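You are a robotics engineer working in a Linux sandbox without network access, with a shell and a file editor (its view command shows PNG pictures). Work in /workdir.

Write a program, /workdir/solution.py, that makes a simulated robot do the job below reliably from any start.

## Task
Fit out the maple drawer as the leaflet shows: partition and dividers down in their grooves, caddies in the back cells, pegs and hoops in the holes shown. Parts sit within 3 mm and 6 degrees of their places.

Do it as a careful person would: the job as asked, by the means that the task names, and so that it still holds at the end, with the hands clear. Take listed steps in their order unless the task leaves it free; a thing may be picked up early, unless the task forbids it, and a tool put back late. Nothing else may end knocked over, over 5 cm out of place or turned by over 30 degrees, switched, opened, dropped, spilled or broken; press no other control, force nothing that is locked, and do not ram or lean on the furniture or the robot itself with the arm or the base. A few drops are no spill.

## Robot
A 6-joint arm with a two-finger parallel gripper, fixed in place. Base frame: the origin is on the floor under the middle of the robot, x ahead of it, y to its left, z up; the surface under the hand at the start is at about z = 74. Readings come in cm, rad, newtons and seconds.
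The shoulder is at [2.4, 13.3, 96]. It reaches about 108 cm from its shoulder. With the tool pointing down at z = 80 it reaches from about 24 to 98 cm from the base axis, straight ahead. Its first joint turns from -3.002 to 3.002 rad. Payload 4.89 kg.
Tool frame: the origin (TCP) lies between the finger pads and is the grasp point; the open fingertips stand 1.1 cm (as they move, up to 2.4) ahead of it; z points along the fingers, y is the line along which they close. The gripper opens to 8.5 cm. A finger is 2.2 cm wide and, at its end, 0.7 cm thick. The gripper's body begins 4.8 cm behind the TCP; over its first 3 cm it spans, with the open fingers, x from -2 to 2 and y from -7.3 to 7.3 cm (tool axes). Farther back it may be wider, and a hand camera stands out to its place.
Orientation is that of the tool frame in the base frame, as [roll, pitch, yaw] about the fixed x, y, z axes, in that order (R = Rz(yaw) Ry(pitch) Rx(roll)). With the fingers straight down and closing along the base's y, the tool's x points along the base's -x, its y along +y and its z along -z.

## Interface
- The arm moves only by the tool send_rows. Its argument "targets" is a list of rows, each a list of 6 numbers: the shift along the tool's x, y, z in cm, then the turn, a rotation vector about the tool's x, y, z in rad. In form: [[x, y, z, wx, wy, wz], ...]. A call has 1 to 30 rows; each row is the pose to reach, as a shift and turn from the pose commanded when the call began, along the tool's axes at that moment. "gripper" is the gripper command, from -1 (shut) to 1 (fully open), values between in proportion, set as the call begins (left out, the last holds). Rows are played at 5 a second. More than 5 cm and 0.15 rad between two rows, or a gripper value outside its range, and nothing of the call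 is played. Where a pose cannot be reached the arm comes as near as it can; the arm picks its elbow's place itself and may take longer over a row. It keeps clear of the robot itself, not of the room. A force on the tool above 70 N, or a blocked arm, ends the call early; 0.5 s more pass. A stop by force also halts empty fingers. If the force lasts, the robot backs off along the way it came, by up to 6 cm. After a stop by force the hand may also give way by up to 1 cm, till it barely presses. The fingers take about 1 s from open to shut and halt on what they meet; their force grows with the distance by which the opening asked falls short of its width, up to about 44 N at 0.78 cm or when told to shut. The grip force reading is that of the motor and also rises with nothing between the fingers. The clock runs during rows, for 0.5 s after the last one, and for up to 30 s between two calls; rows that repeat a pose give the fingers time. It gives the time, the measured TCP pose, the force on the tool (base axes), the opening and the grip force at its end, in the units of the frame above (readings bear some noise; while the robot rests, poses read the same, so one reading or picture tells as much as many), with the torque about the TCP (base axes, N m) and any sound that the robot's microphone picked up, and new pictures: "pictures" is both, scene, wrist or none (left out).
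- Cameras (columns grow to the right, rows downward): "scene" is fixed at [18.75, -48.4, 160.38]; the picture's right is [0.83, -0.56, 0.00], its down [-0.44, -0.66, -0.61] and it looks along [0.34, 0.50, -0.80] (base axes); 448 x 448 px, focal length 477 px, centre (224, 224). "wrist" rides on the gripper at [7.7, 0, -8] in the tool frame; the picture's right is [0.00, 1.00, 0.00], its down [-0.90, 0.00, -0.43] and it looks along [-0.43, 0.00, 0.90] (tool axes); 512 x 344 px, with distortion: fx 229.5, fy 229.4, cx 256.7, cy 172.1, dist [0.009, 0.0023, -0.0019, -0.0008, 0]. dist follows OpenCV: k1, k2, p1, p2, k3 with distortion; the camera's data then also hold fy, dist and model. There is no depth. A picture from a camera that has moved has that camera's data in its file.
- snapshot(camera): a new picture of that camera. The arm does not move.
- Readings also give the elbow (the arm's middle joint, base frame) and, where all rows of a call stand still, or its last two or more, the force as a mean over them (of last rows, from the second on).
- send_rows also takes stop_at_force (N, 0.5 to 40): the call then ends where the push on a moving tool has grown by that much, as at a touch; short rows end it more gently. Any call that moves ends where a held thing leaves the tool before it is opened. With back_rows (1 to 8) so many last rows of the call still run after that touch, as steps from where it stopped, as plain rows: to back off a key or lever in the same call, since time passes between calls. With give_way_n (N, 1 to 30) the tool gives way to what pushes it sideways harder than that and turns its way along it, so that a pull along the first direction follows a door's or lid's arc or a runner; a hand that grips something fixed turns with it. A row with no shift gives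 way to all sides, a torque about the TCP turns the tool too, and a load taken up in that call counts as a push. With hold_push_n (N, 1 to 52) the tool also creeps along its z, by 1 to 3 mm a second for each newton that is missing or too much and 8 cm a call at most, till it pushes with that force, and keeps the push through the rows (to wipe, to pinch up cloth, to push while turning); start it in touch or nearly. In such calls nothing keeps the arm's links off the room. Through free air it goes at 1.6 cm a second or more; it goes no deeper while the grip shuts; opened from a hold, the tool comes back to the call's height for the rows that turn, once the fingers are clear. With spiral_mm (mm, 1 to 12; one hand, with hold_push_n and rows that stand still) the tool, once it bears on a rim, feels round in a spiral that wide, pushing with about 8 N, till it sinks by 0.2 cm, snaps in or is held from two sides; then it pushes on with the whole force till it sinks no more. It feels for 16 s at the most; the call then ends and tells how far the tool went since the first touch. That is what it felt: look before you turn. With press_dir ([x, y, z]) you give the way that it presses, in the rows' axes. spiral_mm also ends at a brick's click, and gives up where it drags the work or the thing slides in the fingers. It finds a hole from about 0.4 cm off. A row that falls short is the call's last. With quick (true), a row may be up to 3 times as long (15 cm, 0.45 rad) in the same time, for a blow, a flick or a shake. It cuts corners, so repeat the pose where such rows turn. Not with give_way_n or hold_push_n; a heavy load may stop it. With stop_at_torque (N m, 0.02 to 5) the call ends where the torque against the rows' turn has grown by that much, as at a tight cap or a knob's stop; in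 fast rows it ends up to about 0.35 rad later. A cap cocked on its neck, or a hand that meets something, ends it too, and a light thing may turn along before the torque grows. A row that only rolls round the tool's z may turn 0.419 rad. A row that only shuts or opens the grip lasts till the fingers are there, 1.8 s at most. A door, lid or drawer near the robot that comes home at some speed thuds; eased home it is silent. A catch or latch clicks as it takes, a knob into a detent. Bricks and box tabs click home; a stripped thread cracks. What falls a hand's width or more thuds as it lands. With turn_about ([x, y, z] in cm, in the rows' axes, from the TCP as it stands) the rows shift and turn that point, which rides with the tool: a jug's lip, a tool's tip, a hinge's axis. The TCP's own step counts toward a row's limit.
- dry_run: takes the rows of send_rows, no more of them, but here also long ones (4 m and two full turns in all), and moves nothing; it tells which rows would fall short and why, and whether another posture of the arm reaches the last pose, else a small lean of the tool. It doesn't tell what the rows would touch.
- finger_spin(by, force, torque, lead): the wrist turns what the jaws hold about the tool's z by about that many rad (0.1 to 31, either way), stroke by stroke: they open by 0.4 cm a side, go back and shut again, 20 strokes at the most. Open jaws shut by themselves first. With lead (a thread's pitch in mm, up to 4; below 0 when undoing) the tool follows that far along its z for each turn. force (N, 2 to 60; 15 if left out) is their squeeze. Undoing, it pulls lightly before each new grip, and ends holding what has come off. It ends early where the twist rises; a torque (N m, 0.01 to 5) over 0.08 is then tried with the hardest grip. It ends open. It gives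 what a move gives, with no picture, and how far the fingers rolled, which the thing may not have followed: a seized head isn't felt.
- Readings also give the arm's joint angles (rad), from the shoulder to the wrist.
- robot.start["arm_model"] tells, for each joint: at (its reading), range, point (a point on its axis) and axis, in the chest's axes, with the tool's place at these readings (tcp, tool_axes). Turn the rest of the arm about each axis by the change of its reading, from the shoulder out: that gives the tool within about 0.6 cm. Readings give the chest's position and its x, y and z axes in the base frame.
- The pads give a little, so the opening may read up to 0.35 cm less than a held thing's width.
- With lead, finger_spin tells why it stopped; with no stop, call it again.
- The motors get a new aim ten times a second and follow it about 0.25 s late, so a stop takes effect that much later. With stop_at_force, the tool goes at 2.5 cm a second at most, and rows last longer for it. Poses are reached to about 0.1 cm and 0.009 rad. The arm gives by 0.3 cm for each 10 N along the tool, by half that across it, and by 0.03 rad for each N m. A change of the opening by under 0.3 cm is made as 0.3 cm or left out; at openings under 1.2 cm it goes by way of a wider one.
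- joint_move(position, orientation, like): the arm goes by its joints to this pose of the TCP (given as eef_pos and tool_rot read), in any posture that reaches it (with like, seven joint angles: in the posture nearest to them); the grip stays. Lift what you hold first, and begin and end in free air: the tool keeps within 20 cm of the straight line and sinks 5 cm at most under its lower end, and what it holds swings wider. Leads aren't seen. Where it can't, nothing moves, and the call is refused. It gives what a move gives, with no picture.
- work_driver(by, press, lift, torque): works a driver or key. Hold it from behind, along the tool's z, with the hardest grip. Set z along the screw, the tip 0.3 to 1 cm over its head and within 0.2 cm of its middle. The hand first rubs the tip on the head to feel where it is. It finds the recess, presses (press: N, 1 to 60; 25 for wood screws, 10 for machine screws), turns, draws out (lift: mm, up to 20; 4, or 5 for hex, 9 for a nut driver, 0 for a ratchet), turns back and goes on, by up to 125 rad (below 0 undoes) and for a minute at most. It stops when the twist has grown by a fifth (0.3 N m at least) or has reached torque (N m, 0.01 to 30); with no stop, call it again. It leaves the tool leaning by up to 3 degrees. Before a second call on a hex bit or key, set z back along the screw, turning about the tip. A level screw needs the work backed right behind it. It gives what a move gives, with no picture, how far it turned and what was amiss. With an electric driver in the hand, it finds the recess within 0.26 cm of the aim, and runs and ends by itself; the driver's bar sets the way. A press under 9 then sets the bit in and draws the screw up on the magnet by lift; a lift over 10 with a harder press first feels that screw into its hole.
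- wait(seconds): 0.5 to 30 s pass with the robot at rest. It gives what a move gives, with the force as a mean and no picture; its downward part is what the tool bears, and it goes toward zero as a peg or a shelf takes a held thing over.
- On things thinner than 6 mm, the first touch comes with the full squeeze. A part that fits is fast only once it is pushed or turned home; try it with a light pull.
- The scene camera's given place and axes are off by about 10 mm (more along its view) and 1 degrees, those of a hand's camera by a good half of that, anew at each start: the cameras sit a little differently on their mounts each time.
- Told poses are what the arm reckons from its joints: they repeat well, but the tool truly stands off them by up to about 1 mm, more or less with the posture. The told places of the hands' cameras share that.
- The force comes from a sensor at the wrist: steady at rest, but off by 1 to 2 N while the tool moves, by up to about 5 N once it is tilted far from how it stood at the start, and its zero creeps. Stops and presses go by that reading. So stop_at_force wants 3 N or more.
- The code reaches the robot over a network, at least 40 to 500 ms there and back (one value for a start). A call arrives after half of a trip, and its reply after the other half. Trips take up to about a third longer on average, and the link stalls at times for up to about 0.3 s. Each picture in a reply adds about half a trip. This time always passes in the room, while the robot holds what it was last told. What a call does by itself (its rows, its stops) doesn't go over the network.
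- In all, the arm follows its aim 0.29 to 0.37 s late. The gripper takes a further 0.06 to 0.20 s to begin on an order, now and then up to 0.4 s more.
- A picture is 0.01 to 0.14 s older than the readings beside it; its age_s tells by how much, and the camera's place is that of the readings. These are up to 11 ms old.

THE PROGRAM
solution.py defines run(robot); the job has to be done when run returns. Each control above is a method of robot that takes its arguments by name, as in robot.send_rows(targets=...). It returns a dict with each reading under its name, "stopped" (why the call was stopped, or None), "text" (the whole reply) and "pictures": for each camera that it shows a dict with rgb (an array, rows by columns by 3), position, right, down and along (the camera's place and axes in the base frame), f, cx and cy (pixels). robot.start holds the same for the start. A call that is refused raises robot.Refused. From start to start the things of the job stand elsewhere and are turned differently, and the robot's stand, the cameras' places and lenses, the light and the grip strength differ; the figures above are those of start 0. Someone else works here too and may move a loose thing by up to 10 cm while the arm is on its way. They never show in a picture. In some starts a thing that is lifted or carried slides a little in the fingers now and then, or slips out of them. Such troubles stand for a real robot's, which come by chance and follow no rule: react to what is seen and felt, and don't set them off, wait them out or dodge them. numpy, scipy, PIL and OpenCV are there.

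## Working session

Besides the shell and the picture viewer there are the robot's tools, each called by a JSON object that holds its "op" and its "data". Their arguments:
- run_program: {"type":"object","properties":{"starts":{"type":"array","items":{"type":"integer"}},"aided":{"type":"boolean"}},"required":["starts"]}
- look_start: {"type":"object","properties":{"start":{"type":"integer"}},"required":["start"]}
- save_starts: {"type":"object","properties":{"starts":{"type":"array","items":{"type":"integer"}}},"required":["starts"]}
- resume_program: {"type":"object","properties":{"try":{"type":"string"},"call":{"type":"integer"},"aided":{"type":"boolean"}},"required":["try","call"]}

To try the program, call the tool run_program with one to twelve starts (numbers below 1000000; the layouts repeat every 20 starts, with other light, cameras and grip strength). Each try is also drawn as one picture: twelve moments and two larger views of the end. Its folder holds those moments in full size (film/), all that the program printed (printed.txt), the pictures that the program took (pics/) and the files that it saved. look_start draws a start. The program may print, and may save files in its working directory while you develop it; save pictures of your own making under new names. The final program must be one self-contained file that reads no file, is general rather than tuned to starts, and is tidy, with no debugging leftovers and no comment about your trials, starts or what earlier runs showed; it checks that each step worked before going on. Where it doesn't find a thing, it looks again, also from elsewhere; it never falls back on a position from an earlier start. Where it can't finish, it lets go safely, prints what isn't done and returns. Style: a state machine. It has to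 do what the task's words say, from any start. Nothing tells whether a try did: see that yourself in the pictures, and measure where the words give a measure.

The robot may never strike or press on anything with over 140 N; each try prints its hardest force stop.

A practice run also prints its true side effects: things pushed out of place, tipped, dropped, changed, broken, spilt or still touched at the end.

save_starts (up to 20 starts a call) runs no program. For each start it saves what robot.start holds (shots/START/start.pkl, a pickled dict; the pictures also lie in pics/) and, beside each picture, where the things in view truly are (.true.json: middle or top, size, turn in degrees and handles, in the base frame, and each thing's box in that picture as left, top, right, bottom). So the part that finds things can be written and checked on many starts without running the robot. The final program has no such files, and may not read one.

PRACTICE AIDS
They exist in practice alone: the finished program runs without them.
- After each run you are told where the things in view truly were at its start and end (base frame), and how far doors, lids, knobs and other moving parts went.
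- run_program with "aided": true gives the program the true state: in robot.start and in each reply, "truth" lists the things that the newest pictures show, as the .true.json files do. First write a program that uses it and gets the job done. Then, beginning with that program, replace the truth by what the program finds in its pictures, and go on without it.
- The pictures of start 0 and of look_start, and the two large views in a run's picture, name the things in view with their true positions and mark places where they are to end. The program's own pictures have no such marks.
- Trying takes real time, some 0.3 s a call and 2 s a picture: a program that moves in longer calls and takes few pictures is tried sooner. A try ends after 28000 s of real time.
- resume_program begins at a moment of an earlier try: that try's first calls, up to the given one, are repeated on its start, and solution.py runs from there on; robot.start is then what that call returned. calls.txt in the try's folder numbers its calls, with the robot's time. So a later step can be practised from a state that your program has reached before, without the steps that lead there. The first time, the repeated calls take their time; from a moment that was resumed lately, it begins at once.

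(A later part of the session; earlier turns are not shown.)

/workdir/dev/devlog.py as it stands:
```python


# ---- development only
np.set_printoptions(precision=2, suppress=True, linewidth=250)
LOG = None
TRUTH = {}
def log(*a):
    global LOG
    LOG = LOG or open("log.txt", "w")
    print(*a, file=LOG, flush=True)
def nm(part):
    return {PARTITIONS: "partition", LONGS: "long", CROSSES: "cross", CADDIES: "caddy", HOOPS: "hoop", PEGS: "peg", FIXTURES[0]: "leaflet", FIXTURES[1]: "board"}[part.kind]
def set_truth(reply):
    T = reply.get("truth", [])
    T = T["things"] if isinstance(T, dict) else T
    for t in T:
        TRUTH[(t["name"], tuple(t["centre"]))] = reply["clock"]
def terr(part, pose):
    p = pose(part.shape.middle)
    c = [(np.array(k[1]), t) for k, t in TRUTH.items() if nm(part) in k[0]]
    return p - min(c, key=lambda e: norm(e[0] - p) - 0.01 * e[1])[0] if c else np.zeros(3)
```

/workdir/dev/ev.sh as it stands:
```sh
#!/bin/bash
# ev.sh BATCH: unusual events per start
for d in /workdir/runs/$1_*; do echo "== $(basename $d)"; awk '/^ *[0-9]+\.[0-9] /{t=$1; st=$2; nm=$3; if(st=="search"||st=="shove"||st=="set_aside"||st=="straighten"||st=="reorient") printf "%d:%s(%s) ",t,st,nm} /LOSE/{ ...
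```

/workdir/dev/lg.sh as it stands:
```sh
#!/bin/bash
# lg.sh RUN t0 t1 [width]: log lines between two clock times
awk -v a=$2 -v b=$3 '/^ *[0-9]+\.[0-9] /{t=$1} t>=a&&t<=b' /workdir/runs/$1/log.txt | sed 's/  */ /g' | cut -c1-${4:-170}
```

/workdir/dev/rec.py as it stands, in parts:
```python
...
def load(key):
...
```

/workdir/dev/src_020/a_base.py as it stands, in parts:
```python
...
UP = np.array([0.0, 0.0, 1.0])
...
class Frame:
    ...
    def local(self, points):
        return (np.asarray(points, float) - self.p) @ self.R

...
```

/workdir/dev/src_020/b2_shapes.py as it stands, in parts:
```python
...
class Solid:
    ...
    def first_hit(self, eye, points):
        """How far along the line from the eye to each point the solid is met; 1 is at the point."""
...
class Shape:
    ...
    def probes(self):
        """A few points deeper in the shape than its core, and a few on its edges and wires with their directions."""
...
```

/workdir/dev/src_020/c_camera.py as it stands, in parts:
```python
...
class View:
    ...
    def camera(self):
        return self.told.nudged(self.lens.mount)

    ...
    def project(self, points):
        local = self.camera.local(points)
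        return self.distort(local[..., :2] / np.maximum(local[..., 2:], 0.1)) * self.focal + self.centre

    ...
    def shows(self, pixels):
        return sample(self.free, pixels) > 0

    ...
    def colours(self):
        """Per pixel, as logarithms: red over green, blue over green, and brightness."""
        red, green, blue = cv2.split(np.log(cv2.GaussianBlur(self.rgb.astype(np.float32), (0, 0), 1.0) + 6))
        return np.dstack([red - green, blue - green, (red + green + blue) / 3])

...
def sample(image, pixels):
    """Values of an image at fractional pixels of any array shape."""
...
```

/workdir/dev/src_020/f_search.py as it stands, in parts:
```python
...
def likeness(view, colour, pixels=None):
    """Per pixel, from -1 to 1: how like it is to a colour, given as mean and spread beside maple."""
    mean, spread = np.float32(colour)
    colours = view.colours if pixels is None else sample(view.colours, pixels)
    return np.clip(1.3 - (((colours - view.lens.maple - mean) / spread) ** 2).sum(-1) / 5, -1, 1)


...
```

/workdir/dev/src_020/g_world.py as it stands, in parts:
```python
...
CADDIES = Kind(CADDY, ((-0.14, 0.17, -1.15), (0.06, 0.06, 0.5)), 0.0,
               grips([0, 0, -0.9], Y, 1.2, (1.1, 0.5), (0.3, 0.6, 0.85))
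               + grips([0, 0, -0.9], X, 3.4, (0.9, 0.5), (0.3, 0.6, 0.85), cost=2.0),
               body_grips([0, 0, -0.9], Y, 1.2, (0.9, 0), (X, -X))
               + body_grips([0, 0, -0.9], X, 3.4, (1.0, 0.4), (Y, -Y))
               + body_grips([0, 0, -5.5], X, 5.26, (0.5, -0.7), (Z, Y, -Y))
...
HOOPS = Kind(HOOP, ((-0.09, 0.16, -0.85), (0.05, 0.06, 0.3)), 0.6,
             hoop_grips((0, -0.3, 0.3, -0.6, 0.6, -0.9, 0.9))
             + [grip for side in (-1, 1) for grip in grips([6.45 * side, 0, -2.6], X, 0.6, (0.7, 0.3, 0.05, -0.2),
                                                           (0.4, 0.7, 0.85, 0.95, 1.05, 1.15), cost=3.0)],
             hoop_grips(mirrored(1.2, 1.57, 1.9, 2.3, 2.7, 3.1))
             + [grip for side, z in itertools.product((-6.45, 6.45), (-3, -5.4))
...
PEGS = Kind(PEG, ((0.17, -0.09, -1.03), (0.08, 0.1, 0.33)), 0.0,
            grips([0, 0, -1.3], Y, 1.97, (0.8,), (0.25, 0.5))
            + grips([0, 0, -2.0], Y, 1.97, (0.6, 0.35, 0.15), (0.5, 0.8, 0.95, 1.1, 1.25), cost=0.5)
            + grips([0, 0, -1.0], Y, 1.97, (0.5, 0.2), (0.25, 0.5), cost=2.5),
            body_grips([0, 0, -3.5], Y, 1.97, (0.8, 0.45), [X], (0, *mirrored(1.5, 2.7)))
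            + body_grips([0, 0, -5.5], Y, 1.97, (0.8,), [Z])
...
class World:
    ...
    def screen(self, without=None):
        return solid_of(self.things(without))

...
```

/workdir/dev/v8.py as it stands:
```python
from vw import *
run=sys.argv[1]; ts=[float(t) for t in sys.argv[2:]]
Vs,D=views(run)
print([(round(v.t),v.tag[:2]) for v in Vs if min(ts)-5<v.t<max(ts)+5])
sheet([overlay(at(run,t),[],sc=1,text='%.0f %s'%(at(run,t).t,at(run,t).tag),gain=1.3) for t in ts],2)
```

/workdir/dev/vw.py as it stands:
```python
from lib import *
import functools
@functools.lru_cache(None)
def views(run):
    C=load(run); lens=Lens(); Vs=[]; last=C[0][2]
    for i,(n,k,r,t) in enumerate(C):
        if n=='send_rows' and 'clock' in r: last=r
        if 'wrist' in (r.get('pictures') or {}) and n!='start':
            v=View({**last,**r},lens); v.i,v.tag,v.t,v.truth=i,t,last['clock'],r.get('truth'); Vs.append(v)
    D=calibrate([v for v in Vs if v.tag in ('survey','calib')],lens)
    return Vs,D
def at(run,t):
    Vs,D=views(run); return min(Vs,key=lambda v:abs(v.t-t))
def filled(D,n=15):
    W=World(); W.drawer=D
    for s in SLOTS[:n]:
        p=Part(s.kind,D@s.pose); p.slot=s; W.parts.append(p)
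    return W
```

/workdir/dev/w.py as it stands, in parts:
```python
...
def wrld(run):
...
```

View /workdir/dev/t.png

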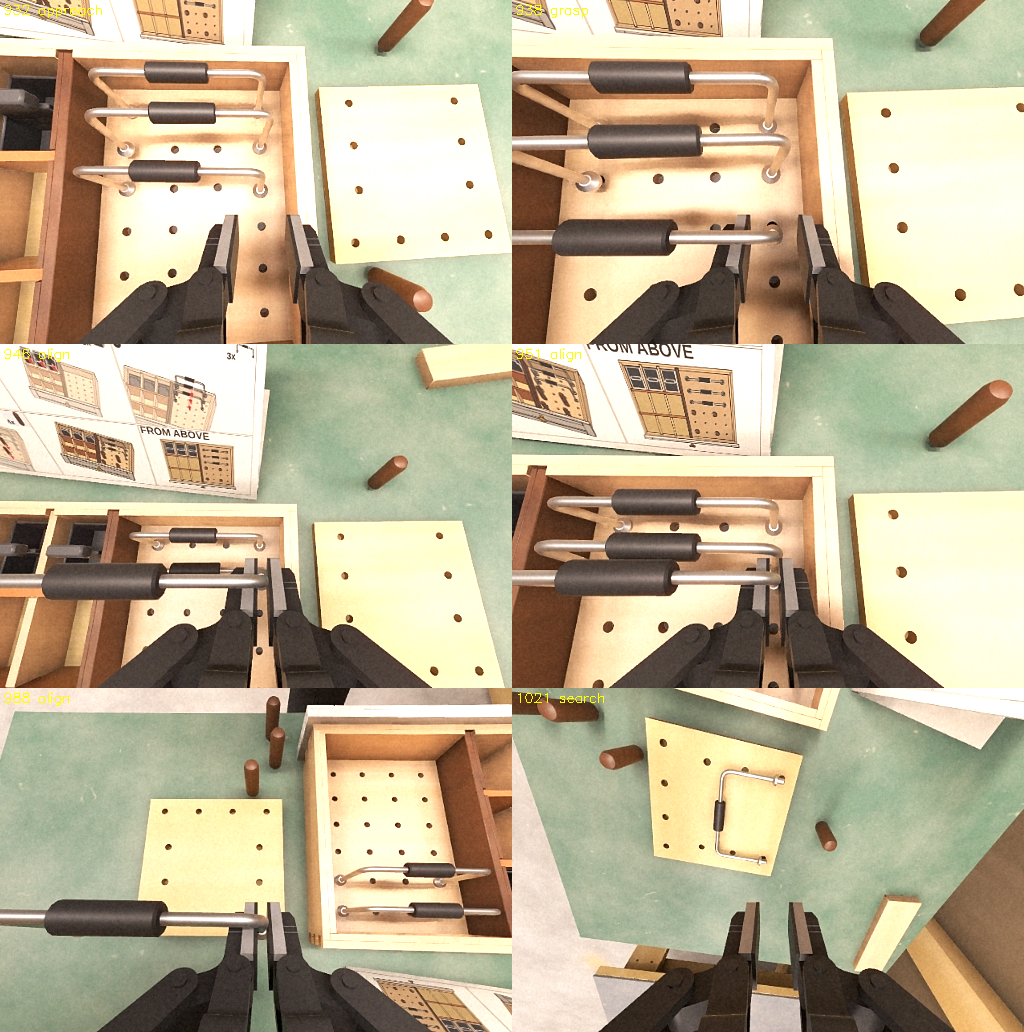

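```bash
cd /workdir/dev; ./lg.sh 020_start136 330 830 170 | grep -v "drawer edges\|sits\| or sup\|track board\|track peg\|track leaflet\| held \| off "
```

```text
 334.0 carry caddy [ 48.45 -41.76 81.81] w 1.19
 DROPPED caddy [60.17 -4.38 93.01] 8 15
 LOSE [60.17 -4.38 93.01] None None
 344.2 search caddy [60.17 -4.38 93.01] w 0.0
 track hoop sup 0.69 n 448 step [-0.01 -0.01 0.01] 0.007 err [ 0.03 0.04 -0.07]
 find hoop False 0.61,0.00/0.1
 find hoop False 0.61,0.07/0.1
 find peg False
 find caddy True 0.46,-0.99/18.0*
 363.4 choose caddy [62.66 -7.36 98.9 ] w 0.0
 363.4 search caddy [62.66 -7.36 98.9 ] w 0.0
 track hoop sup 0.65 n 258 step [ 0.11 0.01 -0. ] 0.014 err [ 0.14 0.05 -0.07]
 track hoop sup 0.68 n 511 step [-0.03 0.04 -0. ] 0.004 err [-0.01 0.1 -0.07]
 find hoop False 0.66,0.02/0.1
 find caddy False
 find caddy True 0.63,-0.10/27.8*
 398.9 choose caddy [58.94 -9.98 93.46] w 0.0
 398.9 search caddy [58.94 -9.98 93.46] w 0.0
 track hoop sup 0.61 n 1084 step [-0.1 0.04 -0.02] 0.022 err [ 0.05 0.08 -0.09]
 track hoop sup 0.59 n 931 step [ 0.08 -0.06 -0.01] 0.001 err [ 0.06 0.04 -0.08]
 find caddy False
 find hoop False 0.35,0.44/51.9
 find caddy False
 find hoop False 0.38,0.52/48.6 0.33,0.48/51.9
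 find peg False 0.35,0.92/41.3
 find caddy True 0.57,-0.75/23.0*
 452.4 choose caddy [ 50.43 57.11 108. ] w 0.0
 452.4 search caddy [ 50.43 57.11 108. ] w 0.0
 track hoop sup 0.66 n 763 step [-0.03 -0.03 -0.01] 0.001 err [ 0.03 0.05 -0.09]
 track hoop sup 0.68 n 791 step [-0.05 0.01 -0. ] 0.004 err [ 0.02 0.05 -0.08]
 find peg False
 find peg False
 500.3 choose caddy [ 76.6 -28.15 108.12] w 0.0
 500.3 search caddy [ 76.6 -28.15 108.12] w 0.0
GIVE UP could not find a caddy that can be taken
 516.3 choose caddy [ 76.6 -28.15 108.12] w 0.0
 chose 0
 chose 1 [ 66.02 -28.95 79.02] [0. 0. 1.] True [ 71.03 -28.95 79.01] [ 0. -0. 1.] True
 516.3 approach hoop [ 76.6 -28.15 108.12] w 0.0
 plan cost 0.50 grip [0. 0. 1.02] lean 0.00 open 3.4299999999999997 roll 0.92
 track hoop sup 0.57 n 139 step [-0.02 -0.11 -0. ] 0.014 err [-0. -0.05 -0.09]
 521.4 grasp hoop [ 65.95 -28.98 90.22] w 3.4
 at pick [-0.04 -0.02 0.03 0.07 -1.12 -0.64] 
 track hoop sup 0.62 n 129 step [ 0. -0.02 -0. ] 0.001 err [ 0.01 -0.07 -0.09]
 closed 1.45 step [-0.07 -0.02 0.03 -0. -0. -0. ]
 529.0 carry hoop [ 66.01 -29.01 83.78] w 1.45
 533.9 align hoop [68.4 -5.47 93.75] w 1.39
 538.3 insert hoop [68.31 -5.54 86.59] w 1.39
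 down -0.05 [ 0.06 -0.01] [0. 0.4 0.9] [-0.12, -0.11, 0.06] stopped in row 6: the force on the tool changed by
 542.4 centre hoop [68.48 -5.53 84.47] w 1.39
 542.4 release hoop [68.48 -5.53 84.47] w 1.39
 546.6 choose hoop [68.53 -5.47 91.96] w 2.31
 chose 0
 chose 1 [ 71.03 -28.95 79.01] [ 0. -0. 1.] True
 546.6 approach hoop [68.53 -5.47 91.96] w 2.31
 plan cost 0.10 grip [0. 0. 1.02] lean 0.00 open 3.4299999999999997 roll 0.96
 track hoop sup 0.62 n 139 step [-0.09 -0.05 -0. ] 0.006 err [-0.07 -0. -0.09]
 550.8 grasp hoop [ 70.97 -28.96 90.22] w 3.4
 at pick [ 0.01 -0.03 0.02 -1.07 -0.03 1.08] 
 track hoop sup 0.63 n 129 step [ 0.06 0.05 -0.01] 0.008 err [ 0. 0.04 -0.11]
 closed 1.45 step [ 0.06 0.03 0.04 -0. -0. -0.01]
 558.3 carry hoop [ 70.96 -29.01 83.77] w 1.45
 DROPPED hoop [64.34 -5.48 95.96] 7 6
 LOSE [64.34 -5.48 95.96] None None
 566.9 search hoop [64.34 -5.48 95.96] w 0.0
 find peg False 0.31,0.11/7.3
 587.2 choose hoop [ 67.17 -14.45 98.93] w 0.0
 587.2 search hoop [ 67.17 -14.45 98.93] w 0.0
 find hoop False 0.74,-0.04/0.1
 find hoop False 0.74,-0.04/0.1
 623.7 choose hoop [66.48 -9.91 93.44] w 0.0
 623.7 search hoop [66.48 -9.91 93.44] w 0.0
 find peg False 0.46,-0.08/18.8
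 find peg False 0.46,-0.09/18.7
 find caddy True
 683.3 choose hoop [ 54.07 52.85 104.37] w 0.0
 683.3 search hoop [ 54.07 52.85 104.37] w 0.0
 find peg False
 find hoop False 0.69,-0.07/0.1
 find peg False 0.32,0.43/6.9
 730.2 choose hoop [69.68 -8.34 98.96] w 0.0
 730.2 search hoop [69.68 -8.34 98.96] w 0.0
 find caddy False 0.56,-1.00/19.8
 find hoop False 0.40,0.10/0.4
 find caddy False 0.41,0.00/21.4
 find hoop False 0.71,-0.03/0.1
 768.9 choose hoop [ 66. -11.11 93.46] w 0.0
 768.9 search hoop [ 66. -11.11 93.46] w 0.0
GIVE UP could not find a hoop that can be taken
 787.7 choose hoop [ 65.98 -11.1 95.99] w 0.0
 chose 0
 chose 1 [76.44 2.37 77.58] [0. 0. 1.] True [ 78.81 -19.49 77.6 ] [-0. -0. 1.] True [ 84.85 -24.93 77.59] [0. 0. 1.] True
 787.7 approach peg [ 65.98 -11.1 95.99] w 0.0
 plan cost 0.31 grip [0. 0. 0.25] lean 0.00 open 3.9699999999999998 roll -0.52
 793.2 grasp peg [76.46 2.34 88.26] w 3.99
 at pick [-0.04 0.04 0.04 -1.58 -0.44 6.28] 
 closed 2.01 step [-0.05 0.04 0.05 -0. -0. 0.01]
 801.0 carry peg [76.44 2.34 81.76] w 2.01
 DROPPED peg [72.2 2.16 94.1 ] 2 14
 LOSE [72.2 2.16 94.1 ] None None
 808.1 search peg [72.2 2.16 94.1 ] w 0.0
 find peg False 0.60,0.80/0.1
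 find peg True 0.48,0.46/14.7* 0.34,0.72/13.6*
```

```bash
cd /workdir/dev; export OMP_NUM_THREADS=1 OPENBLAS_NUM_THREADS=1; python v8.py 020_start136 350 361 385 395 575 585
```

```text
[(347, 'se'), (353, 'se'), (358, 'se'), (363, 'se'), (380, 'se'), (385, 'se'), (390, 'se'), (394, 'se'), (399, 'se'), (420, 'se'), (425, 'se'), (430, 'se'), (433, 'se'), (438, 'se'), (442, 'se'), (447, 'se'), (452, 'se'), (484, 'se'), (490, 'se'), (495, 'se'), (500, 'se'), (521, 'ap'), (526, 'gr'), (534, 'al'), (538, 'al'), (547, 're'), (551, 'ap'), (556, 'gr'), (571, 'se'), (576, 'se'), (582, 'se'), (587, 'se')]
```

View /workdir/dev/t.png

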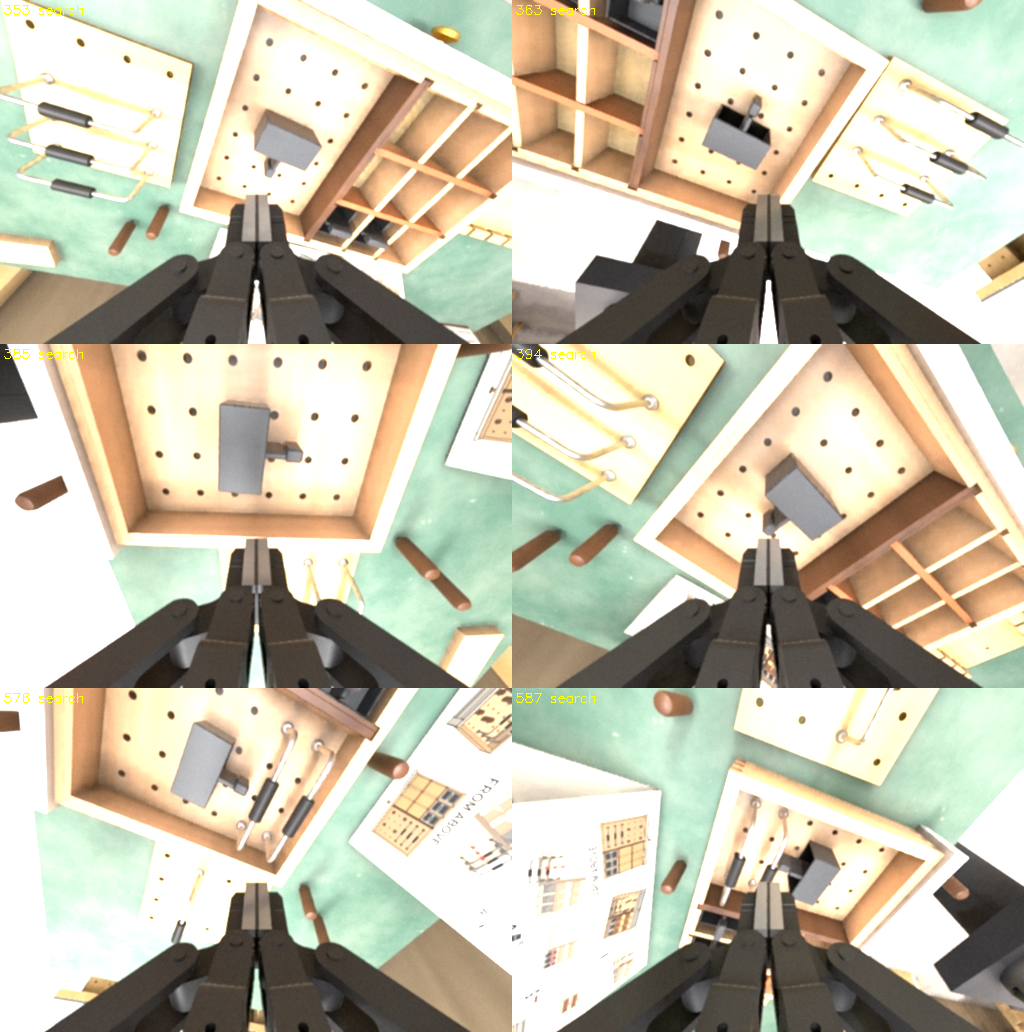

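```bash
cd /workdir/dev; export OMP_NUM_THREADS=1 OPENBLAS_NUM_THREADS=1; cat d3.py; cat w.py; cat > c1.py <<'E'
from vw import *
run='020_start136'
Vs,D=views(run); print(Vs[0].lens.maple)
for t,pts in ((353,[(285,130),(280,150)]),(363,[(220,150),(215,120)]),(385,[(245,100),(290,105)]),(394,[(300,150),(275,165)]),(576,[(205,80)])):
    v=at(run,t)
    for p in pts: print(t,p,v.rgb[p[1],p[0]],v.colours[p[1],p[0]]-v.lens.maple, likeness(v,CADDIES.colour,np.array([p],float)))
for k in (CADDIES,HOOPS,PEGS): print(k.colour)
E
python c1.py
```

```text
from w import *
run='019_start131'; Vs,D=views(run); ims=[]
for (a,b,n,pt) in ((421,440,10,(79,-27.7,75)),(478,499,10,(72,-50,75))):
    W,P=wrld(run); W.lens=Vs[0].lens; fill(W,n)
    h=[p for p in W.parts if p.kind is HOOPS and not p.slot][0]; W.parts.remove(h)
    V=[v for v in Vs if a<v.t<=b and v.tag=='search']; print(len(V))
    W.find(HOOPS,V,np.array(pt),True); h=W.parts[-1]; sc=W.screen(h)
    for v in V:
        _,px,nr=seen_outline(v,HOOP,h.pose,sc); hits=edge_hits([v],HOOP,h.pose,sc); c=px.mean(0); s=3
        im=cv2.resize(v.rgb[:,:,::-1],None,fx=s,fy=s,interpolation=cv2.INTER_CUBIC); raw=im.copy()
        for q,k in zip(px,hits): cv2.circle(im,tuple(np.round((q+.5)*s-.5).astype(int).tolist()),1,(0,int(255*k),int(255*(1-k))),-1)
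        im=cv2.copyMakeBorder(im,200,200,200,200,0); x,y=(c*s).astype(int); ims.append(im[y+20:y+380,x+20:x+380]); print('%.2f'%hits.mean(),end=' ')
sheet(ims,4)
from vw import *
import pickle,lib,time
class R: pass
def wrld(run):
    f=f'/workdir/dev/cache/{run}.pkl'; K=list(STOCK); os.makedirs('/workdir/dev/cache',exist_ok=True)
    if not os.path.exists(f):
        Vs,D=views(run); V=[v for v in Vs if v.tag in ('survey','calib')]; W=World(); W.lens=V[0].lens; W.drawer=D; W.table=Table(V); W.update(V[:9])
        st=dict(load(run)[0][2]); st.pop('pictures',None)
        pickle.dump(([(K.index(p.kind),p.pose.p,p.pose.R) for p in W.parts],D.p,D.R,W.table.__dict__,st,W.lens.__dict__),open(f,'wb')); views.cache_clear()
    ps,p,R_,tb,st,ln=pickle.load(open(f,'rb')); W=World(); W.drawer=Frame(p,R_); W.table=Table.__new__(Table); W.table.__dict__=tb; W.lens.__dict__=ln
    W.parts=[Part(K[k],Frame(p,R_)) for k,p,R_ in ps]; W.find_rack(); W.table.add(W.things()); r=R(); r.start=st
    return W,Planner(Arm(r),W)
RUNS={s%20:'019_start%d'%s for s in range(124,136)}
def fill(W,n):
    for slot in SLOTS[:n]:
        if slot in [p.slot for p in W.parts if p.slot is slot]: continue
        part=min([p for p in W.parts if p.kind is slot.kind and not p.slot],key=lambda p:norm(p.middle-W.drawer.p)); part.pose=W.goals(slot)[0]; part.slot=slot
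def top(W,extra=(),name='/workdir/dev/t.png',sc=6):
    im=np.full((145*sc,110*sc,3),255,np.uint8); P=lambda p:(int((p[0]-20)*sc),int((80-p[1])*sc))
    for q in W.table.points[W.table.top]: cv2.circle(im,P(q),sc//2,(220,245,220),-1)
    for k,(sh,po) in enumerate(W.things()+list(extra)):
        for q in po(sh.skin): cv2.circle(im,P(q),1,(0,0,255) if k>=len(W.things()) else (int(np.clip((q[2]-74)*25,0,255)),0,0),-1)
    for x in range(20,130,10): cv2.putText(im,str(x),(P((x,0))[0],12),0,.4,(0,0,0))
    for y in range(-60,80,10): cv2.putText(im,str(y),(0,P((0,y))[1]),0,.4,(0,0,0))
    if name: cv2.imwrite(name,im)
    return im
if __name__=='__main__':
    lib.LOG=open('/dev/null','w')
    for run in sys.argv[1:]:
        t=time.time(); W,P=wrld(run); print(run,len(W.parts),W.drawer.p,'%.2f'%W.drawer.yaw,'%.0f'%(time.time()-t),flush=True)
[ 0.   -0.18  5.5 ]
353 (285, 130) [117 111 111] [ 0.05  0.16 -0.71] [-0.91]
353 (280, 150) [139 141 143] [-0.01  0.19 -0.51] [0.02]
363 (220, 150) [120 121 122] [-0.01  0.19 -0.66] [0.09]
363 (215, 120) [10 10  7] [ 0.04  0.04 -2.61] [-1.]
385 (245, 100) [114 113 115] [ 0.    0.19 -0.72] [-0.04]
385 (290, 105) [83 75 72] [ 0.09  0.13 -1.03] [-1.]
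394 (300, 150) [129 130 131] [-0.01  0.19 -0.6 ] [0.06]
394 (275, 165) [121 121 123] [ 0.    0.2  -0.65] [-0.05]
576 (205, 80) [154 155 157] [-0.01  0.19 -0.42] [-0.11]
((-0.14, 0.17, -1.15), (0.06, 0.06, 0.5))
((-0.09, 0.16, -0.85), (0.05, 0.06, 0.3))
((0.17, -0.09, -1.03), (0.08, 0.1, 0.33))
```

```bash
cd /workdir/dev; export OMP_NUM_THREADS=1 OPENBLAS_NUM_THREADS=1; cat rec.py; ls cache; du -sh ../runs; df -h /workdir | tail -1; cat > c2.py <<'E'
from w import *
lib.LOG=open('/dev/null','w')
out={}
for run in sys.argv[2:]:
    try:
        W,P=wrld(run); Vs,D=views(run)
    except Exception as e: print(run,e); continue
    V=[v for v in Vs if v.tag in ('survey','calib')]; W.lens=V[0].lens; r={'maple':W.lens.maple}
    tp=W.table.points[W.table.top][::7]; sc=W.screen(); cs=[]
    for v in V[:8]:
        px=v.project(tp); ok=v.shows(px)&(v.camera.local(tp)[:,2]>3); ok[ok]=sc.first_hit(v.camera.p,tp[ok]+.1*UP)>=1; cs.append(sample(v.colours,px[ok]))
    r['table']=np.concatenate(cs)
    for p in W.parts:
        pts=p.pose(p.shape.probes[0]); sc=W.screen(p)
        for v in V:
            px=v.project(pts); ok=v.shows(px)&(v.camera.local(pts)[:,2]>3)&(sc.first_hit(v.camera.p,pts)>=1)
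            r.setdefault(nm(p),[]).append(sample(v.colours,px[ok]))
    r={k:(np.concatenate(v) if isinstance(v,list) else v) for k,v in r.items()}; out[run]=r
    print(run[4:],len(W.parts),r['maple'],*[np.median(r[k],0) for k in ('table','caddy','hoop','peg')],flush=True)
    views.cache_clear()
pickle.dump(out,open('cache/col%s.pkl'%sys.argv[1],'wb'))
E
(python c2.py a $(cd ../runs; ls -d 019_start*) 018_start121 018_start122 > /tmp/a.txt &  python c2.py b $(cd ../runs; ls -d 020_start* 009_start4[0-7]) > /tmp/b.txt; wait); cat /tmp/a.txt /tmp/b.txt
```

```text
import pickle,glob,os
def load(key):
    run=key if os.path.isdir(key) else sorted(glob.glob(f'/workdir/runs/*{key}*'))[-1]
    if os.path.exists(run+'/calls.pkl'): return pickle.load(open(run+'/calls.pkl','rb'))
    out=[]
    for name in sorted(glob.glob(run+'/calls*.pks')):
        f=open(name,'rb')
        while True:
            try: out.append(pickle.load(f))
            except Exception: break
    return out
009_start40.pkl
009_start41.pkl
009_start42.pkl
009_start43.pkl
015_start77.pkl
019_start124.pkl
019_start125.pkl
019_start126.pkl
019_start127.pkl
019_start128.pkl
019_start129.pkl
019_start130.pkl
019_start131.pkl
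019_start132.pkl
019_start133.pkl
019_start134.pkl
019_start135.pkl
drops0.pkl
drops1.pkl
2.7G	../runs
/dev/vda        252G  4.1G   78G   6% /
start124 17 [ 0.17 -0.22  5.21] [-0.12 -0.15  4.81] [ 0.02 -0.05  4.14] [ 0.07 -0.05  4.36] [ 0.32 -0.33  4.  ]
start125 17 [ 0.18 -0.24  5.31] [-0.05 -0.18  4.99] [ 0.09 -0.09  4.37] [ 0.14 -0.1   4.48] [ 0.36 -0.35  4.27]
start126 17 [ 0.22 -0.3   5.  ] [-0.07 -0.21  4.53] [ 0.06 -0.08  4.05] [ 0.11 -0.08  4.19] [ 0.38 -0.38  3.89]
start127 17 [ 0.11 -0.18  5.22] [-0.11 -0.15  4.8 ] [ 0.02 -0.07  4.12] [ 0.1  -0.07  4.32] [ 0.34 -0.38  4.02]
start128 17 [ 0.15 -0.26  5.3 ] [-0.1  -0.21  4.88] [ 0.04 -0.1   4.43] [ 0.1  -0.12  4.42] [ 0.32 -0.4   4.15]
start129 17 [ 0.22 -0.27  5.  ] [-0.1  -0.18  4.56] [ 0.06 -0.07  3.87] [ 0.1  -0.06  4.13] [ 0.36 -0.37  3.87]
start130 17 [ 0.17 -0.27  5.27] [-0.09 -0.2   4.79] [ 0.05 -0.08  4.22] [ 0.09 -0.07  4.45] [ 0.36 -0.36  4.17]
start131 17 [ 0.16 -0.3   5.26] [-0.09 -0.25  4.81] [ 0.06 -0.14  4.16] [ 0.1  -0.13  4.37] [ 0.35 -0.46  4.05]
start132 17 [ 0.13 -0.25  5.22] [-0.11 -0.2   4.87] [ 0.02 -0.09  4.25] [ 0.09 -0.1   4.39] [ 0.32 -0.36  4.16]
start133 17 [ 0.11 -0.22  5.3 ] [-0.11 -0.2   4.86] [ 0.04 -0.11  4.21] [ 0.1  -0.1   4.39] [ 0.3  -0.36  4.01]
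start134 17 [ 0.24 -0.3   4.98] [-0.06 -0.21  4.56] [ 0.09 -0.11  3.95] [ 0.14 -0.11  4.12] [ 0.41 -0.41  3.75]
start135 17 [ 0.16 -0.28  5.34] [-0.08 -0.22  4.96] [ 0.05 -0.13  4.22] [ 0.11 -0.11  4.42] [ 0.36 -0.37  4.24]
start121 17 [ 0.18 -0.29  5.14] [-0.09 -0.21  4.72] [ 0.04 -0.1   4.14] [ 0.09 -0.1   4.28] [ 0.37 -0.41  4.  ]
start122 17 [ 0.19 -0.27  5.24] [-0.04 -0.23  4.8 ] [ 0.09 -0.1   4.17] [ 0.15 -0.1   4.36] [ 0.39 -0.4   4.11]
start40 17 [ 0.19 -0.28  5.16] [-0.1  -0.21  4.79] [ 0.05 -0.1   4.12] [ 0.09 -0.1   4.24] [ 0.37 -0.42  4.04]
start41 17 [ 0.16 -0.26  5.14] [-0.1 -0.2  4.7] [ 0.03 -0.09  4.08] [ 0.09 -0.09  4.18] [ 0.36 -0.41  3.94]
start42 17 [ 0.24 -0.28  5.12] [-0.06 -0.2   4.61] [ 0.09 -0.11  4.08] [ 0.14 -0.1   4.17] [ 0.38 -0.38  3.93]
start43 17 [ 0.19 -0.3   5.08] [-0.1  -0.22  4.62] [ 0.05 -0.12  4.03] [ 0.08 -0.11  4.19] [ 0.35 -0.43  3.84]
start44 17 [ 0.17 -0.3   5.25] [-0.08 -0.25  4.83] [ 0.04 -0.13  4.19] [ 0.1  -0.11  4.4 ] [ 0.36 -0.4   4.14]
start45 17 [ 0.18 -0.25  5.28] [-0.09 -0.18  4.87] [ 0.06 -0.07  4.36] [ 0.1  -0.08  4.44] [ 0.35 -0.36  4.26]
start46 17 [ 0.14 -0.24  5.26] [-0.12 -0.19  4.82] [ 0.03 -0.09  4.26] [ 0.08 -0.09  4.35] [ 0.32 -0.38  4.06]
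start47 17 [ 0.21 -0.25  5.24] [-0.04 -0.19  4.86] [ 0.11 -0.1   4.18] [ 0.15 -0.09  4.37] [ 0.44 -0.43  4.08]
start136 14 [ 0.   -0.18  5.5 ] [-0.17 -0.12  5.05] [-0.02 -0.02  4.56] [ 0.02 -0.02  4.65] [ 0.27 -0.29  4.38]
start137 16 [ 0.14 -0.21  5.28] [-0.06 -0.18  4.89] [ 0.09 -0.09  4.12] [ 0.14 -0.08  4.34] [ 0.41 -0.41  4.  ]
start138 17 [ 0.24 -0.34  5.13] [-0.06 -0.26  4.67] [ 0.07 -0.14  4.13] [ 0.11 -0.12  4.29] [ 0.37 -0.42  3.95]
start139 17 [ 0.22 -0.3   5.15] [-0.07 -0.23  4.71] [ 0.07 -0.1   4.1 ] [ 0.11 -0.11  4.27] [ 0.37 -0.4   3.95]
start140 17 [ 0.27 -0.36  4.98] [-0.02 -0.28  4.62] [ 0.13 -0.19  3.96] [ 0.17 -0.18  4.14] [ 0.44 -0.52  3.9 ]
start141 17 [ 0.16 -0.31  5.21] [-0.1  -0.25  4.81] [ 0.04 -0.15  4.26] [ 0.1  -0.15  4.41] [ 0.37 -0.47  4.08]
```

```bash
cd /workdir/dev; export OMP_NUM_THREADS=1 OPENBLAS_NUM_THREADS=1; cat > c3.py <<'E'
from lib import *
import pickle
A={**pickle.load(open('cache/cola.pkl','rb')),**pickle.load(open('cache/colb.pkl','rb'))}
for k in ('table','partition','long','cross','caddy','hoop','peg','leaflet','board'):
    for ref in ('maple','table'):
        d=[r[k]-(r['maple'] if ref=='maple' else np.median(r['table'],0)) for r in A.values() if k in r and len(r[k])]
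        m=np.array([np.median(x,0) for x in d]); a=np.concatenate(d)
        print('%-9s %-5s'%(k,ref),np.median(a,0),'sd of medians',m.std(0),'range',m.min(0),m.max(0),'p16/84',np.percentile(a,16,0),np.percentile(a,84,0))
E
python c3.py
```

```text
table     maple [-0.26  0.07 -0.42] sd of medians [0.03 0.02 0.04] range [-0.31  0.03 -0.5 ] [-0.17  0.09 -0.32] p16/84 [-0.31  0.03 -0.6 ] [-0.21  0.1  -0.28]
table     table [0. 0. 0.] sd of medians [0. 0. 0.] range [-0. -0. -0.] [0. 0. 0.] p16/84 [-0.04 -0.02 -0.17] [0.04 0.03 0.14]
partition maple [ 0.17 -0.09 -1.12] sd of medians [0.03 0.04 0.14] range [ 0.12 -0.16 -1.27] [ 0.23 -0.   -0.76] p16/84 [ 0.1  -0.22 -1.52] [ 0.23  0.04 -0.68]
partition table [ 0.43 -0.14 -0.69] sd of medians [0.01 0.04 0.16] range [ 0.4  -0.21 -0.88] [ 0.45 -0.06 -0.31] p16/84 [ 0.37 -0.28 -1.11] [ 0.48 -0.03 -0.26]
long      maple [ 0.08 -0.08 -0.6 ] sd of medians [0.03 0.03 0.16] range [ 0.04 -0.17 -0.83] [ 0.19 -0.04 -0.26] p16/84 [ 0.01 -0.18 -1.01] [ 0.17 -0.01 -0.07]
long      table [ 0.35 -0.14 -0.19] sd of medians [0.02 0.02 0.14] range [ 0.27 -0.2  -0.4 ] [ 0.38 -0.09  0.14] p16/84 [ 0.27 -0.24 -0.59] [ 0.43 -0.07  0.35]
cross     maple [ 0.3  -0.22 -0.79] sd of medians [0.03 0.04 0.1 ] range [ 0.26 -0.3  -1.09] [ 0.39 -0.15 -0.67] p16/84 [ 0.23 -0.33 -1.21] [ 0.38 -0.12 -0.49]
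cross     table [ 0.57 -0.28 -0.37] sd of medians [0.02 0.03 0.1 ] range [ 0.52 -0.33 -0.64] [ 0.61 -0.23 -0.23] p16/84 [ 0.49 -0.4  -0.79] [ 0.64 -0.19 -0.06]
caddy     maple [-0.12  0.16 -1.03] sd of medians [0.03 0.03 0.07] range [-0.17  0.11 -1.15] [-0.02  0.22 -0.87] p16/84 [-0.18  0.1  -1.54] [-0.07  0.21 -0.71]
caddy     table [ 0.14  0.1  -0.61] sd of medians [0.01 0.01 0.07] range [ 0.12  0.08 -0.77] [ 0.16  0.14 -0.45] p16/84 [ 0.09  0.04 -1.12] [ 0.18  0.14 -0.29]
hoop      maple [-0.07  0.17 -0.87] sd of medians [0.04 0.03 0.04] range [-0.13  0.12 -0.96] [ 0.02  0.22 -0.8 ] p16/84 [-0.11  0.12 -1.09] [-0.03  0.2  -0.71]
hoop      table [ 0.19  0.11 -0.45] sd of medians [0.01 0.01 0.05] range [ 0.17  0.08 -0.56] [ 0.21  0.14 -0.34] p16/84 [ 0.17  0.06 -0.67] [ 0.22  0.13 -0.29]
peg       maple [ 0.19 -0.13 -1.14] sd of medians [0.03 0.03 0.07] range [ 0.13 -0.2  -1.28] [ 0.27 -0.07 -1.02] p16/84 [ 0.12 -0.18 -1.34] [ 0.24 -0.03 -0.81]
peg       table [ 0.45 -0.19 -0.73] sd of medians [0.02 0.03 0.06] range [ 0.41 -0.24 -0.89] [ 0.48 -0.15 -0.61] p16/84 [ 0.39 -0.24 -0.92] [ 0.5  -0.09 -0.39]
leaflet   maple [-0.07  0.13 -0.11] sd of medians [0.03 0.02 0.03] range [-0.11  0.09 -0.2 ] [ 0.03  0.18 -0.05] p16/84 [-0.12  0.03 -0.34] [0.02 0.17 0.09]
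leaflet   table [0.19 0.07 0.32] sd of medians [0.01 0.01 0.05] range [0.16 0.05 0.22] [0.22 0.1  0.42] p16/84 [ 0.15 -0.03  0.07] [0.28 0.11 0.51]
board     maple [-0.04 -0.08 -0.02] sd of medians [0.01 0.01 0.03] range [-0.05 -0.1  -0.1 ] [ 0.   -0.04  0.03] p16/84 [-0.06 -0.12 -0.19] [-0.   -0.04  0.07]
board     table [ 0.23 -0.14  0.4 ] sd of medians [0.02 0.03 0.04] range [ 0.18 -0.18  0.29] [ 0.27 -0.09  0.48] p16/84 [ 0.19 -0.18  0.22] [ 0.27 -0.09  0.49]
```

```bash
cd /workdir/dev; ./ev.sh 020; ./lg.sh 020_start138 560 760 170 | grep -v "drawer edges\|sits\| or sup\|track board\|track peg\|track leaflet"
```

```text
== 020_start136
DROP [LOSE in carry] 344:search(caddy) 363:search(caddy) 398:search(caddy) 452:search(caddy) 500:search(caddy) GIVEUP DROP [LOSE in carry] 566:search(hoop) 587:search(hoop) 623:search(hoop) 683:search(hoop) 730:search(hoop) 768:search(hoop) GIVEUP DROP [LOSE in carry] 808:search(peg) GIVEUP [LOSE in approach] 1579:search(peg) DROP [LOSE in carry] 1692:search(peg) [LOSE in grasp] 1764:search(peg) 1838:set_aside(peg) [LOSE in set_aside] 1873:search(peg) 
== 020_start137
164:search(long) DROP [LOSE in carry] 340:search(caddy) 443:search(caddy) 465:search(caddy) [LOSE in carry] 535:search(caddy) 557:search(caddy) DROP [LOSE in carry] 718:search(hoop) [LOSE in carry slip] 756:search(hoop) DROP [LOSE in carry] 856:search(hoop) 876:search(hoop) 951:reorient(hoop) [LOSE in release] 1003:search(hoop) 1026:search(hoop) 1058:search(hoop) 1108:search(hoop) GIVEUP DROP [LOSE in carry] 1143:search(peg) 1241:set_aside(peg) DROP [LOSE in carry] 1373:search(peg) 
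== 020_start138
[LOSE in carry slip] 226:search(caddy) DROP [LOSE in carry] 299:search(caddy) 344:set_aside(caddy) 427:set_aside(caddy) DROP [LOSE in carry] 500:search(hoop) DROP [LOSE in carry] 599:search(hoop) 655:reorient(hoop) GIVEUP 
== 020_start139
DROP [LOSE in carry] 294:search(caddy) 338:set_aside(caddy) [LOSE in approach] 380:search(caddy) 423:set_aside(caddy) DROP [LOSE in carry] 533:search(hoop) [LOSE in carry slip] 565:search(hoop) DROP [LOSE in carry] 638:search(hoop) [LOSE in approach] 679:search(hoop) DROP [LOSE in carry] 828:search(peg) [LOSE in carry slip] 868:search(peg) DROP [LOSE in carry] 956:search(peg) 975:shove(peg) [LOSE in shove] 1010:search(peg) 1029:shove(peg) [LOSE in shove] 1067:search(peg) 1086:shove(peg) [LOSE in shove] 1118:search(peg) 1135:shove(peg) [LOSE in shove] 1172:search(peg) GIVEUP 
== 020_start140
195:straighten(cross) DROP [LOSE in carry] 337:search(caddy) [LOSE in approach] 372:search(caddy) [LOSE in approach] 419:search(caddy) 490:set_aside(caddy) DROP [LOSE in carry] 581:search(hoop) DROP [LOSE in carry] 700:search(hoop) DROP [LOSE in carry] 776:search(peg) 843:set_aside(peg) DROP [LOSE in carry] 1046:search(peg) 1107:set_aside(peg) 1172:set_aside(peg) 
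== 020_start141
218:straighten(cross) 282:straighten(cross) DROP [LOSE in carry] 335:search(caddy) 386:set_aside(caddy) [LOSE in carry slip] 521:search(caddy) DROP [LOSE in carry] 600:search(hoop) DROP [LOSE in carry] 770:search(hoop) [LOSE in carry slip] 841:search(hoop) [LOSE in approach] 904:search(hoop) [LOSE in grasp] 980:search(hoop) [LOSE in carry slip] 1054:search(hoop) GIVEUP DROP [LOSE in carry] 1109:search(peg) DROP [LOSE in carry] 1199:search(peg) 1275:set_aside(peg) [LOSE in grasp] 1366:search(peg) 
 562.2 grasp hoop [ 80.98 -28.96 90.25] w 3.43
 at pick [0.01 0.04 0.04 2.45 0.18 1.05] 
 track hoop sup 0.74 n 148 step [0. 0.01 0. ] 0.002 err [ 0.02 -0.02 -0.05]
 closed 1.44 step [0.02 0.04 0.04 0. 0. 0. ]
 568.2 carry hoop [ 80.99 -29.04 83.81] w 1.44
 572.6 align hoop [79.57 -5.07 95.46] w 1.44
 held hoop *0.56 [-0. 0.03 0. -0.33] 0.46 [ 0.1 0.03 -0. -1.19] 0.54 [-0.03 0.04 0.24 0.21] err [ 0.06 -0.04 0. ]
 off [-0.15 -0.01 -8.83] [ -1.52 -10.2 2.57]
 held hoop *0.66 [-0. 0.06 0. -0.31] 0.61 [ 0.02 0.06 -0. -1.43] 0.67 [-0.02 0.07 0.22 0.14] err [ 0.05 -0.03 0.02]
 off [-0.06 0.05 -0.04] [ 2.82 -0.32 3.92]
 576.0 insert hoop [79.46 -5.13 86.68] w 1.4
 down -0.04 [ 0.05 -0. ] [ 0.1 -0.4 0.6] [-0.01, -0.07, 0.01] stopped in row 6: the force on the tool changed by
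 579.0 centre hoop [79.45 -5.05 84.5 ] w 1.4
 579.0 release hoop [79.45 -5.05 84.5 ] w 1.4
 582.4 choose hoop [79.38 -5.01 92.05] w 2.42
 chose 0
 chose 1 [ 85.98 -28.99 79.05] [0. 0. 1.] True
 582.4 approach hoop [79.38 -5.01 92.05] w 2.42
 plan cost 0.11 grip [0. 0. 1.02] lean 0.00 open 3.4299999999999997 roll 1.06
 track hoop sup 0.65 n 162 step [ 0.03 -0.03 0. ] 0.002 err [ 0.01 -0.02 -0.05]
 585.8 grasp hoop [ 86.01 -29.04 90.3 ] w 3.39
 at pick [-0.02 0.01 0.05 -1.55 2.82 -1.25] 
 track hoop sup 0.76 n 148 step [ 0.01 -0.01 0.01] 0.002 err [ 0.01 -0.03 -0.04]
 closed 1.44 step [-0.03 0.02 0.04 -0. 0. 0. ]
 591.4 carry hoop [ 86. -29.01 83.83] w 1.44
 DROPPED hoop [75.5 -5. 96.02] 5 6
 LOSE [75.5 -5. 96.02] None None
 599.6 search hoop [75.5 -5. 96.02] w 0.0
 find hoop True 0.64,0.77/0.1* 0.63,0.77/0.1* 0.63,0.77/0.1* 0.52,0.76/2.7*
 617.0 choose hoop [ 79.21 -13.71 98.92] w 0.0
 chose 0
 chose 1 [ 80.25 -10.98 79.85] [0.28 0.38 0.88] False
 chose 2 [ 80.25 -10.98 79.85] [0.28 0.38 0.88] True
 617.0 approach hoop [ 79.21 -13.71 98.92] w 0.0
 plan cost 8.30 grip [ 6.45 1.88 -4.37] lean 0.72 open 2.6 roll 2.30
 track hoop sup 0.56 n 212 step [-0.01 0.02 -0.02] 0.008 err [ 0.06 0.05 -0.08]
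 639.9 grasp hoop [72.72 -9.64 86.69] w 2.61
 at pick [ 0.01 -0.01 0.02 1.9 -1.15 2.19] 
 track hoop sup 0.60 n 156 step [-0.02 0.05 -0.01] 0.009 err [ 0.06 0.07 -0.1 ]
 closed 0.59 step [-0.04 -0.03 0.08 -0. -0. -0. ]
 646.1 carry hoop [75.55 -6.52 81.76] w 0.59
 651.2 align hoop [ 74.06 -22.52 91.8 ] w 0.59
 held hoop *0.64 [-0.04 -0.04 -0.05 -4.14] 0.30 [ 0.19 -0.06 -0. -1.43] 0.61 [-0.07 0.01 0.03 -1.13] 0.63 [-0.04 -0.04 -0.05 -4.12] err [-0. 0.06 -0.09]
 off [ 0.08 -0.06 -11.27] [ 5.59 -9.93 4.09]
 held hoop *0.64 [-0.01 -0. 0.02 -7.13] 0.33 [ 0.63 0.01 -0.05 0.74] 0.29 [-0.38 0.1 0.29 0.17] 0.64 [-0.01 -0. 0.02 -7.28] err [-0.07 0.01 -0.09]
 655.5 reorient hoop [ 74.21 -22.57 80.51] w 0.59
 673.9 carry hoop [ 75.5 -2.65 105.13] w 0.59
GIVE UP could not bring the hoop to its place
 699.8 choose hoop [75.59 -2.79 96. ] w 1.6
```

```bash
cd /workdir/dev; export OMP_NUM_THREADS=1 OPENBLAS_NUM_THREADS=1; ./lg.sh 020_start139 956 1180 170 | grep -v "drawer edges\|sits\| or sup\|track board\|track leaflet\| held "; python v8.py 020_start139 965 970 1020 1076 1125 1183
```

```text
 956.6 search peg [41.71 -1.05 91.84] w 0.0
 find peg True 0.58,0.80/0.1*
 975.8 choose peg [45.56 -4.76 98.9 ] w 0.0
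 chose 0
 chose 1 [40.99 -3.37 77.2 ] [-1. -0. -0.05] False
 chose 2 [40.99 -3.37 77.2 ] [-1. -0. -0.05] False
 chose 3 [40.99 -3.37 77.2 ] [-1. -0. -0.05] False
 chose 4 [40.99 -3.37 77.2 ] [-1. -0. -0.05] False
 chose 5 [40.99 -3.37 77.2 ] [-1. -0. -0.05] True
 975.8 shove peg [45.56 -4.76 98.9 ] w 0.0
 shoved True [ 2.19 -0.04 -1.22] [ 2.3 -0.08 0. ] [0.9 1.8 5.8] 
 LOSE [44.58 -1.49 87.76] None None
1010.0 search peg [44.58 -1.49 87.76] w 0.0
 find peg False
 find peg True 0.71,0.87/0.1* 0.61,0.89/0.8* 0.45,0.85/1.7*
1029.2 choose peg [47.24 -1.76 99.11] w 0.0
 chose 0
 chose 1 [42.09 -3.4 77.16] [-1. 0. -0.04] False
 chose 2 [42.09 -3.4 77.16] [-1. 0. -0.04] False
 chose 3 [42.09 -3.4 77.16] [-1. 0. -0.04] False
 chose 4 [42.09 -3.4 77.16] [-1. 0. -0.04] False
 chose 5 [42.09 -3.4 77.16] [-1. 0. -0.04] True
1029.2 shove peg [47.24 -1.76 99.11] w 0.0
 shoved True [ 3.49 -0.09 -1.04] [ 3.5 -0.08 0. ] [-0.7 1.5 5.1] 
 LOSE [44.77 -3.02 88.03] None None
1067.2 search peg [44.77 -3.02 88.03] w 0.0
 find peg False
 find peg True 0.67,0.82/0.1* 0.66,0.81/0.1*
1086.3 choose peg [49.63 -1.77 99.08] w 0.0
 chose 0
 chose 1 [43.43 -3.49 77.17] [-1. 0. -0.04] False
 chose 2 [43.43 -3.49 77.17] [-1. 0. -0.04] False
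 chose 3 [43.43 -3.49 77.17] [-1. 0. -0.04] False
 chose 4 [43.43 -3.49 77.17] [-1. 0. -0.04] False
 chose 5 [43.43 -3.49 77.17] [-1. 0. -0.04] True
1086.3 shove peg [49.63 -1.77 99.08] w 0.0
 shoved True [-2.2 0.02 -1.08] [-2.3 0.05 0. ] [0. 1.4 3.6] 
 LOSE [41.37 -2.91 87.97] None None
1118.4 search peg [41.37 -2.91 87.97] w 0.0
 find peg False
 find peg False
 find peg True 0.72,0.82/0.1* 0.72,0.82/0.1* 0.72,0.82/0.1* 0.72,0.82/0.1*
1135.2 choose peg [42.26 -7.69 99.05] w 0.0
 chose 0
 chose 1 [42.47 -3.52 77.21] [-1. 0. -0.01] False
 chose 2 [42.47 -3.52 77.21] [-1. 0. -0.01] False
 chose 3 [42.47 -3.52 77.21] [-1. 0. -0.01] False
 chose 4 [42.47 -3.52 77.21] [-1. 0. -0.01] False
 chose 5 [42.47 -3.52 77.21] [-1. 0. -0.01] True
1135.2 shove peg [42.26 -7.69 99.05] w 0.0
 shoved True [ 3.5 -0.09 -1.1 ] [ 3.5 -0.07 0. ] [-0.6 0. 4.2] 
 LOSE [45.13 -3.11 88.02] None None
1172.5 search peg [45.13 -3.11 88.02] w 0.0
GIVE UP could not find a peg that can be taken
1173.9 choose peg [45.15 -3.1 95.81] w 0.0
 chose 0
 chose 1 [ 34.27 -27.77 77.62] [-0. 0. 1.] True
1173.9 approach peg [45.15 -3.1 95.81] w 0.0
 plan cost 0.04 grip [0. 0. 0.25] lean 0.00 open 3.9699999999999998 roll -0.65
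 track peg sup 0.85 n 95 step [ 0. 0.03 -0.01] 0.001 err [-0.02 0.06 -0.09]
1177.7 grasp peg [ 34.22 -27.8 87.95] w 4.0
 at pick [-0.03 -0.02 -0.21 1.92 -2.96 0. ] 
 track peg sup 0.85 n 89 step [-0.01 -0.01 -0.02] 0.002 err [-0.03 0.05 -0.11]
 closed 2.0 step [-0.02 -0.03 -0.2 0. -0. -0. ]
[(962, 'se'), (966, 'se'), (971, 'se'), (976, 'se'), (1015, 'se'), (1020, 'se'), (1024, 'se'), (1029, 'se'), (1072, 'se'), (1077, 'se'), (1082, 'se'), (1086, 'se'), (1121, 'se'), (1126, 'se'), (1130, 'se'), (1135, 'se'), (1178, 'ap'), (1182, 'gr')]
```

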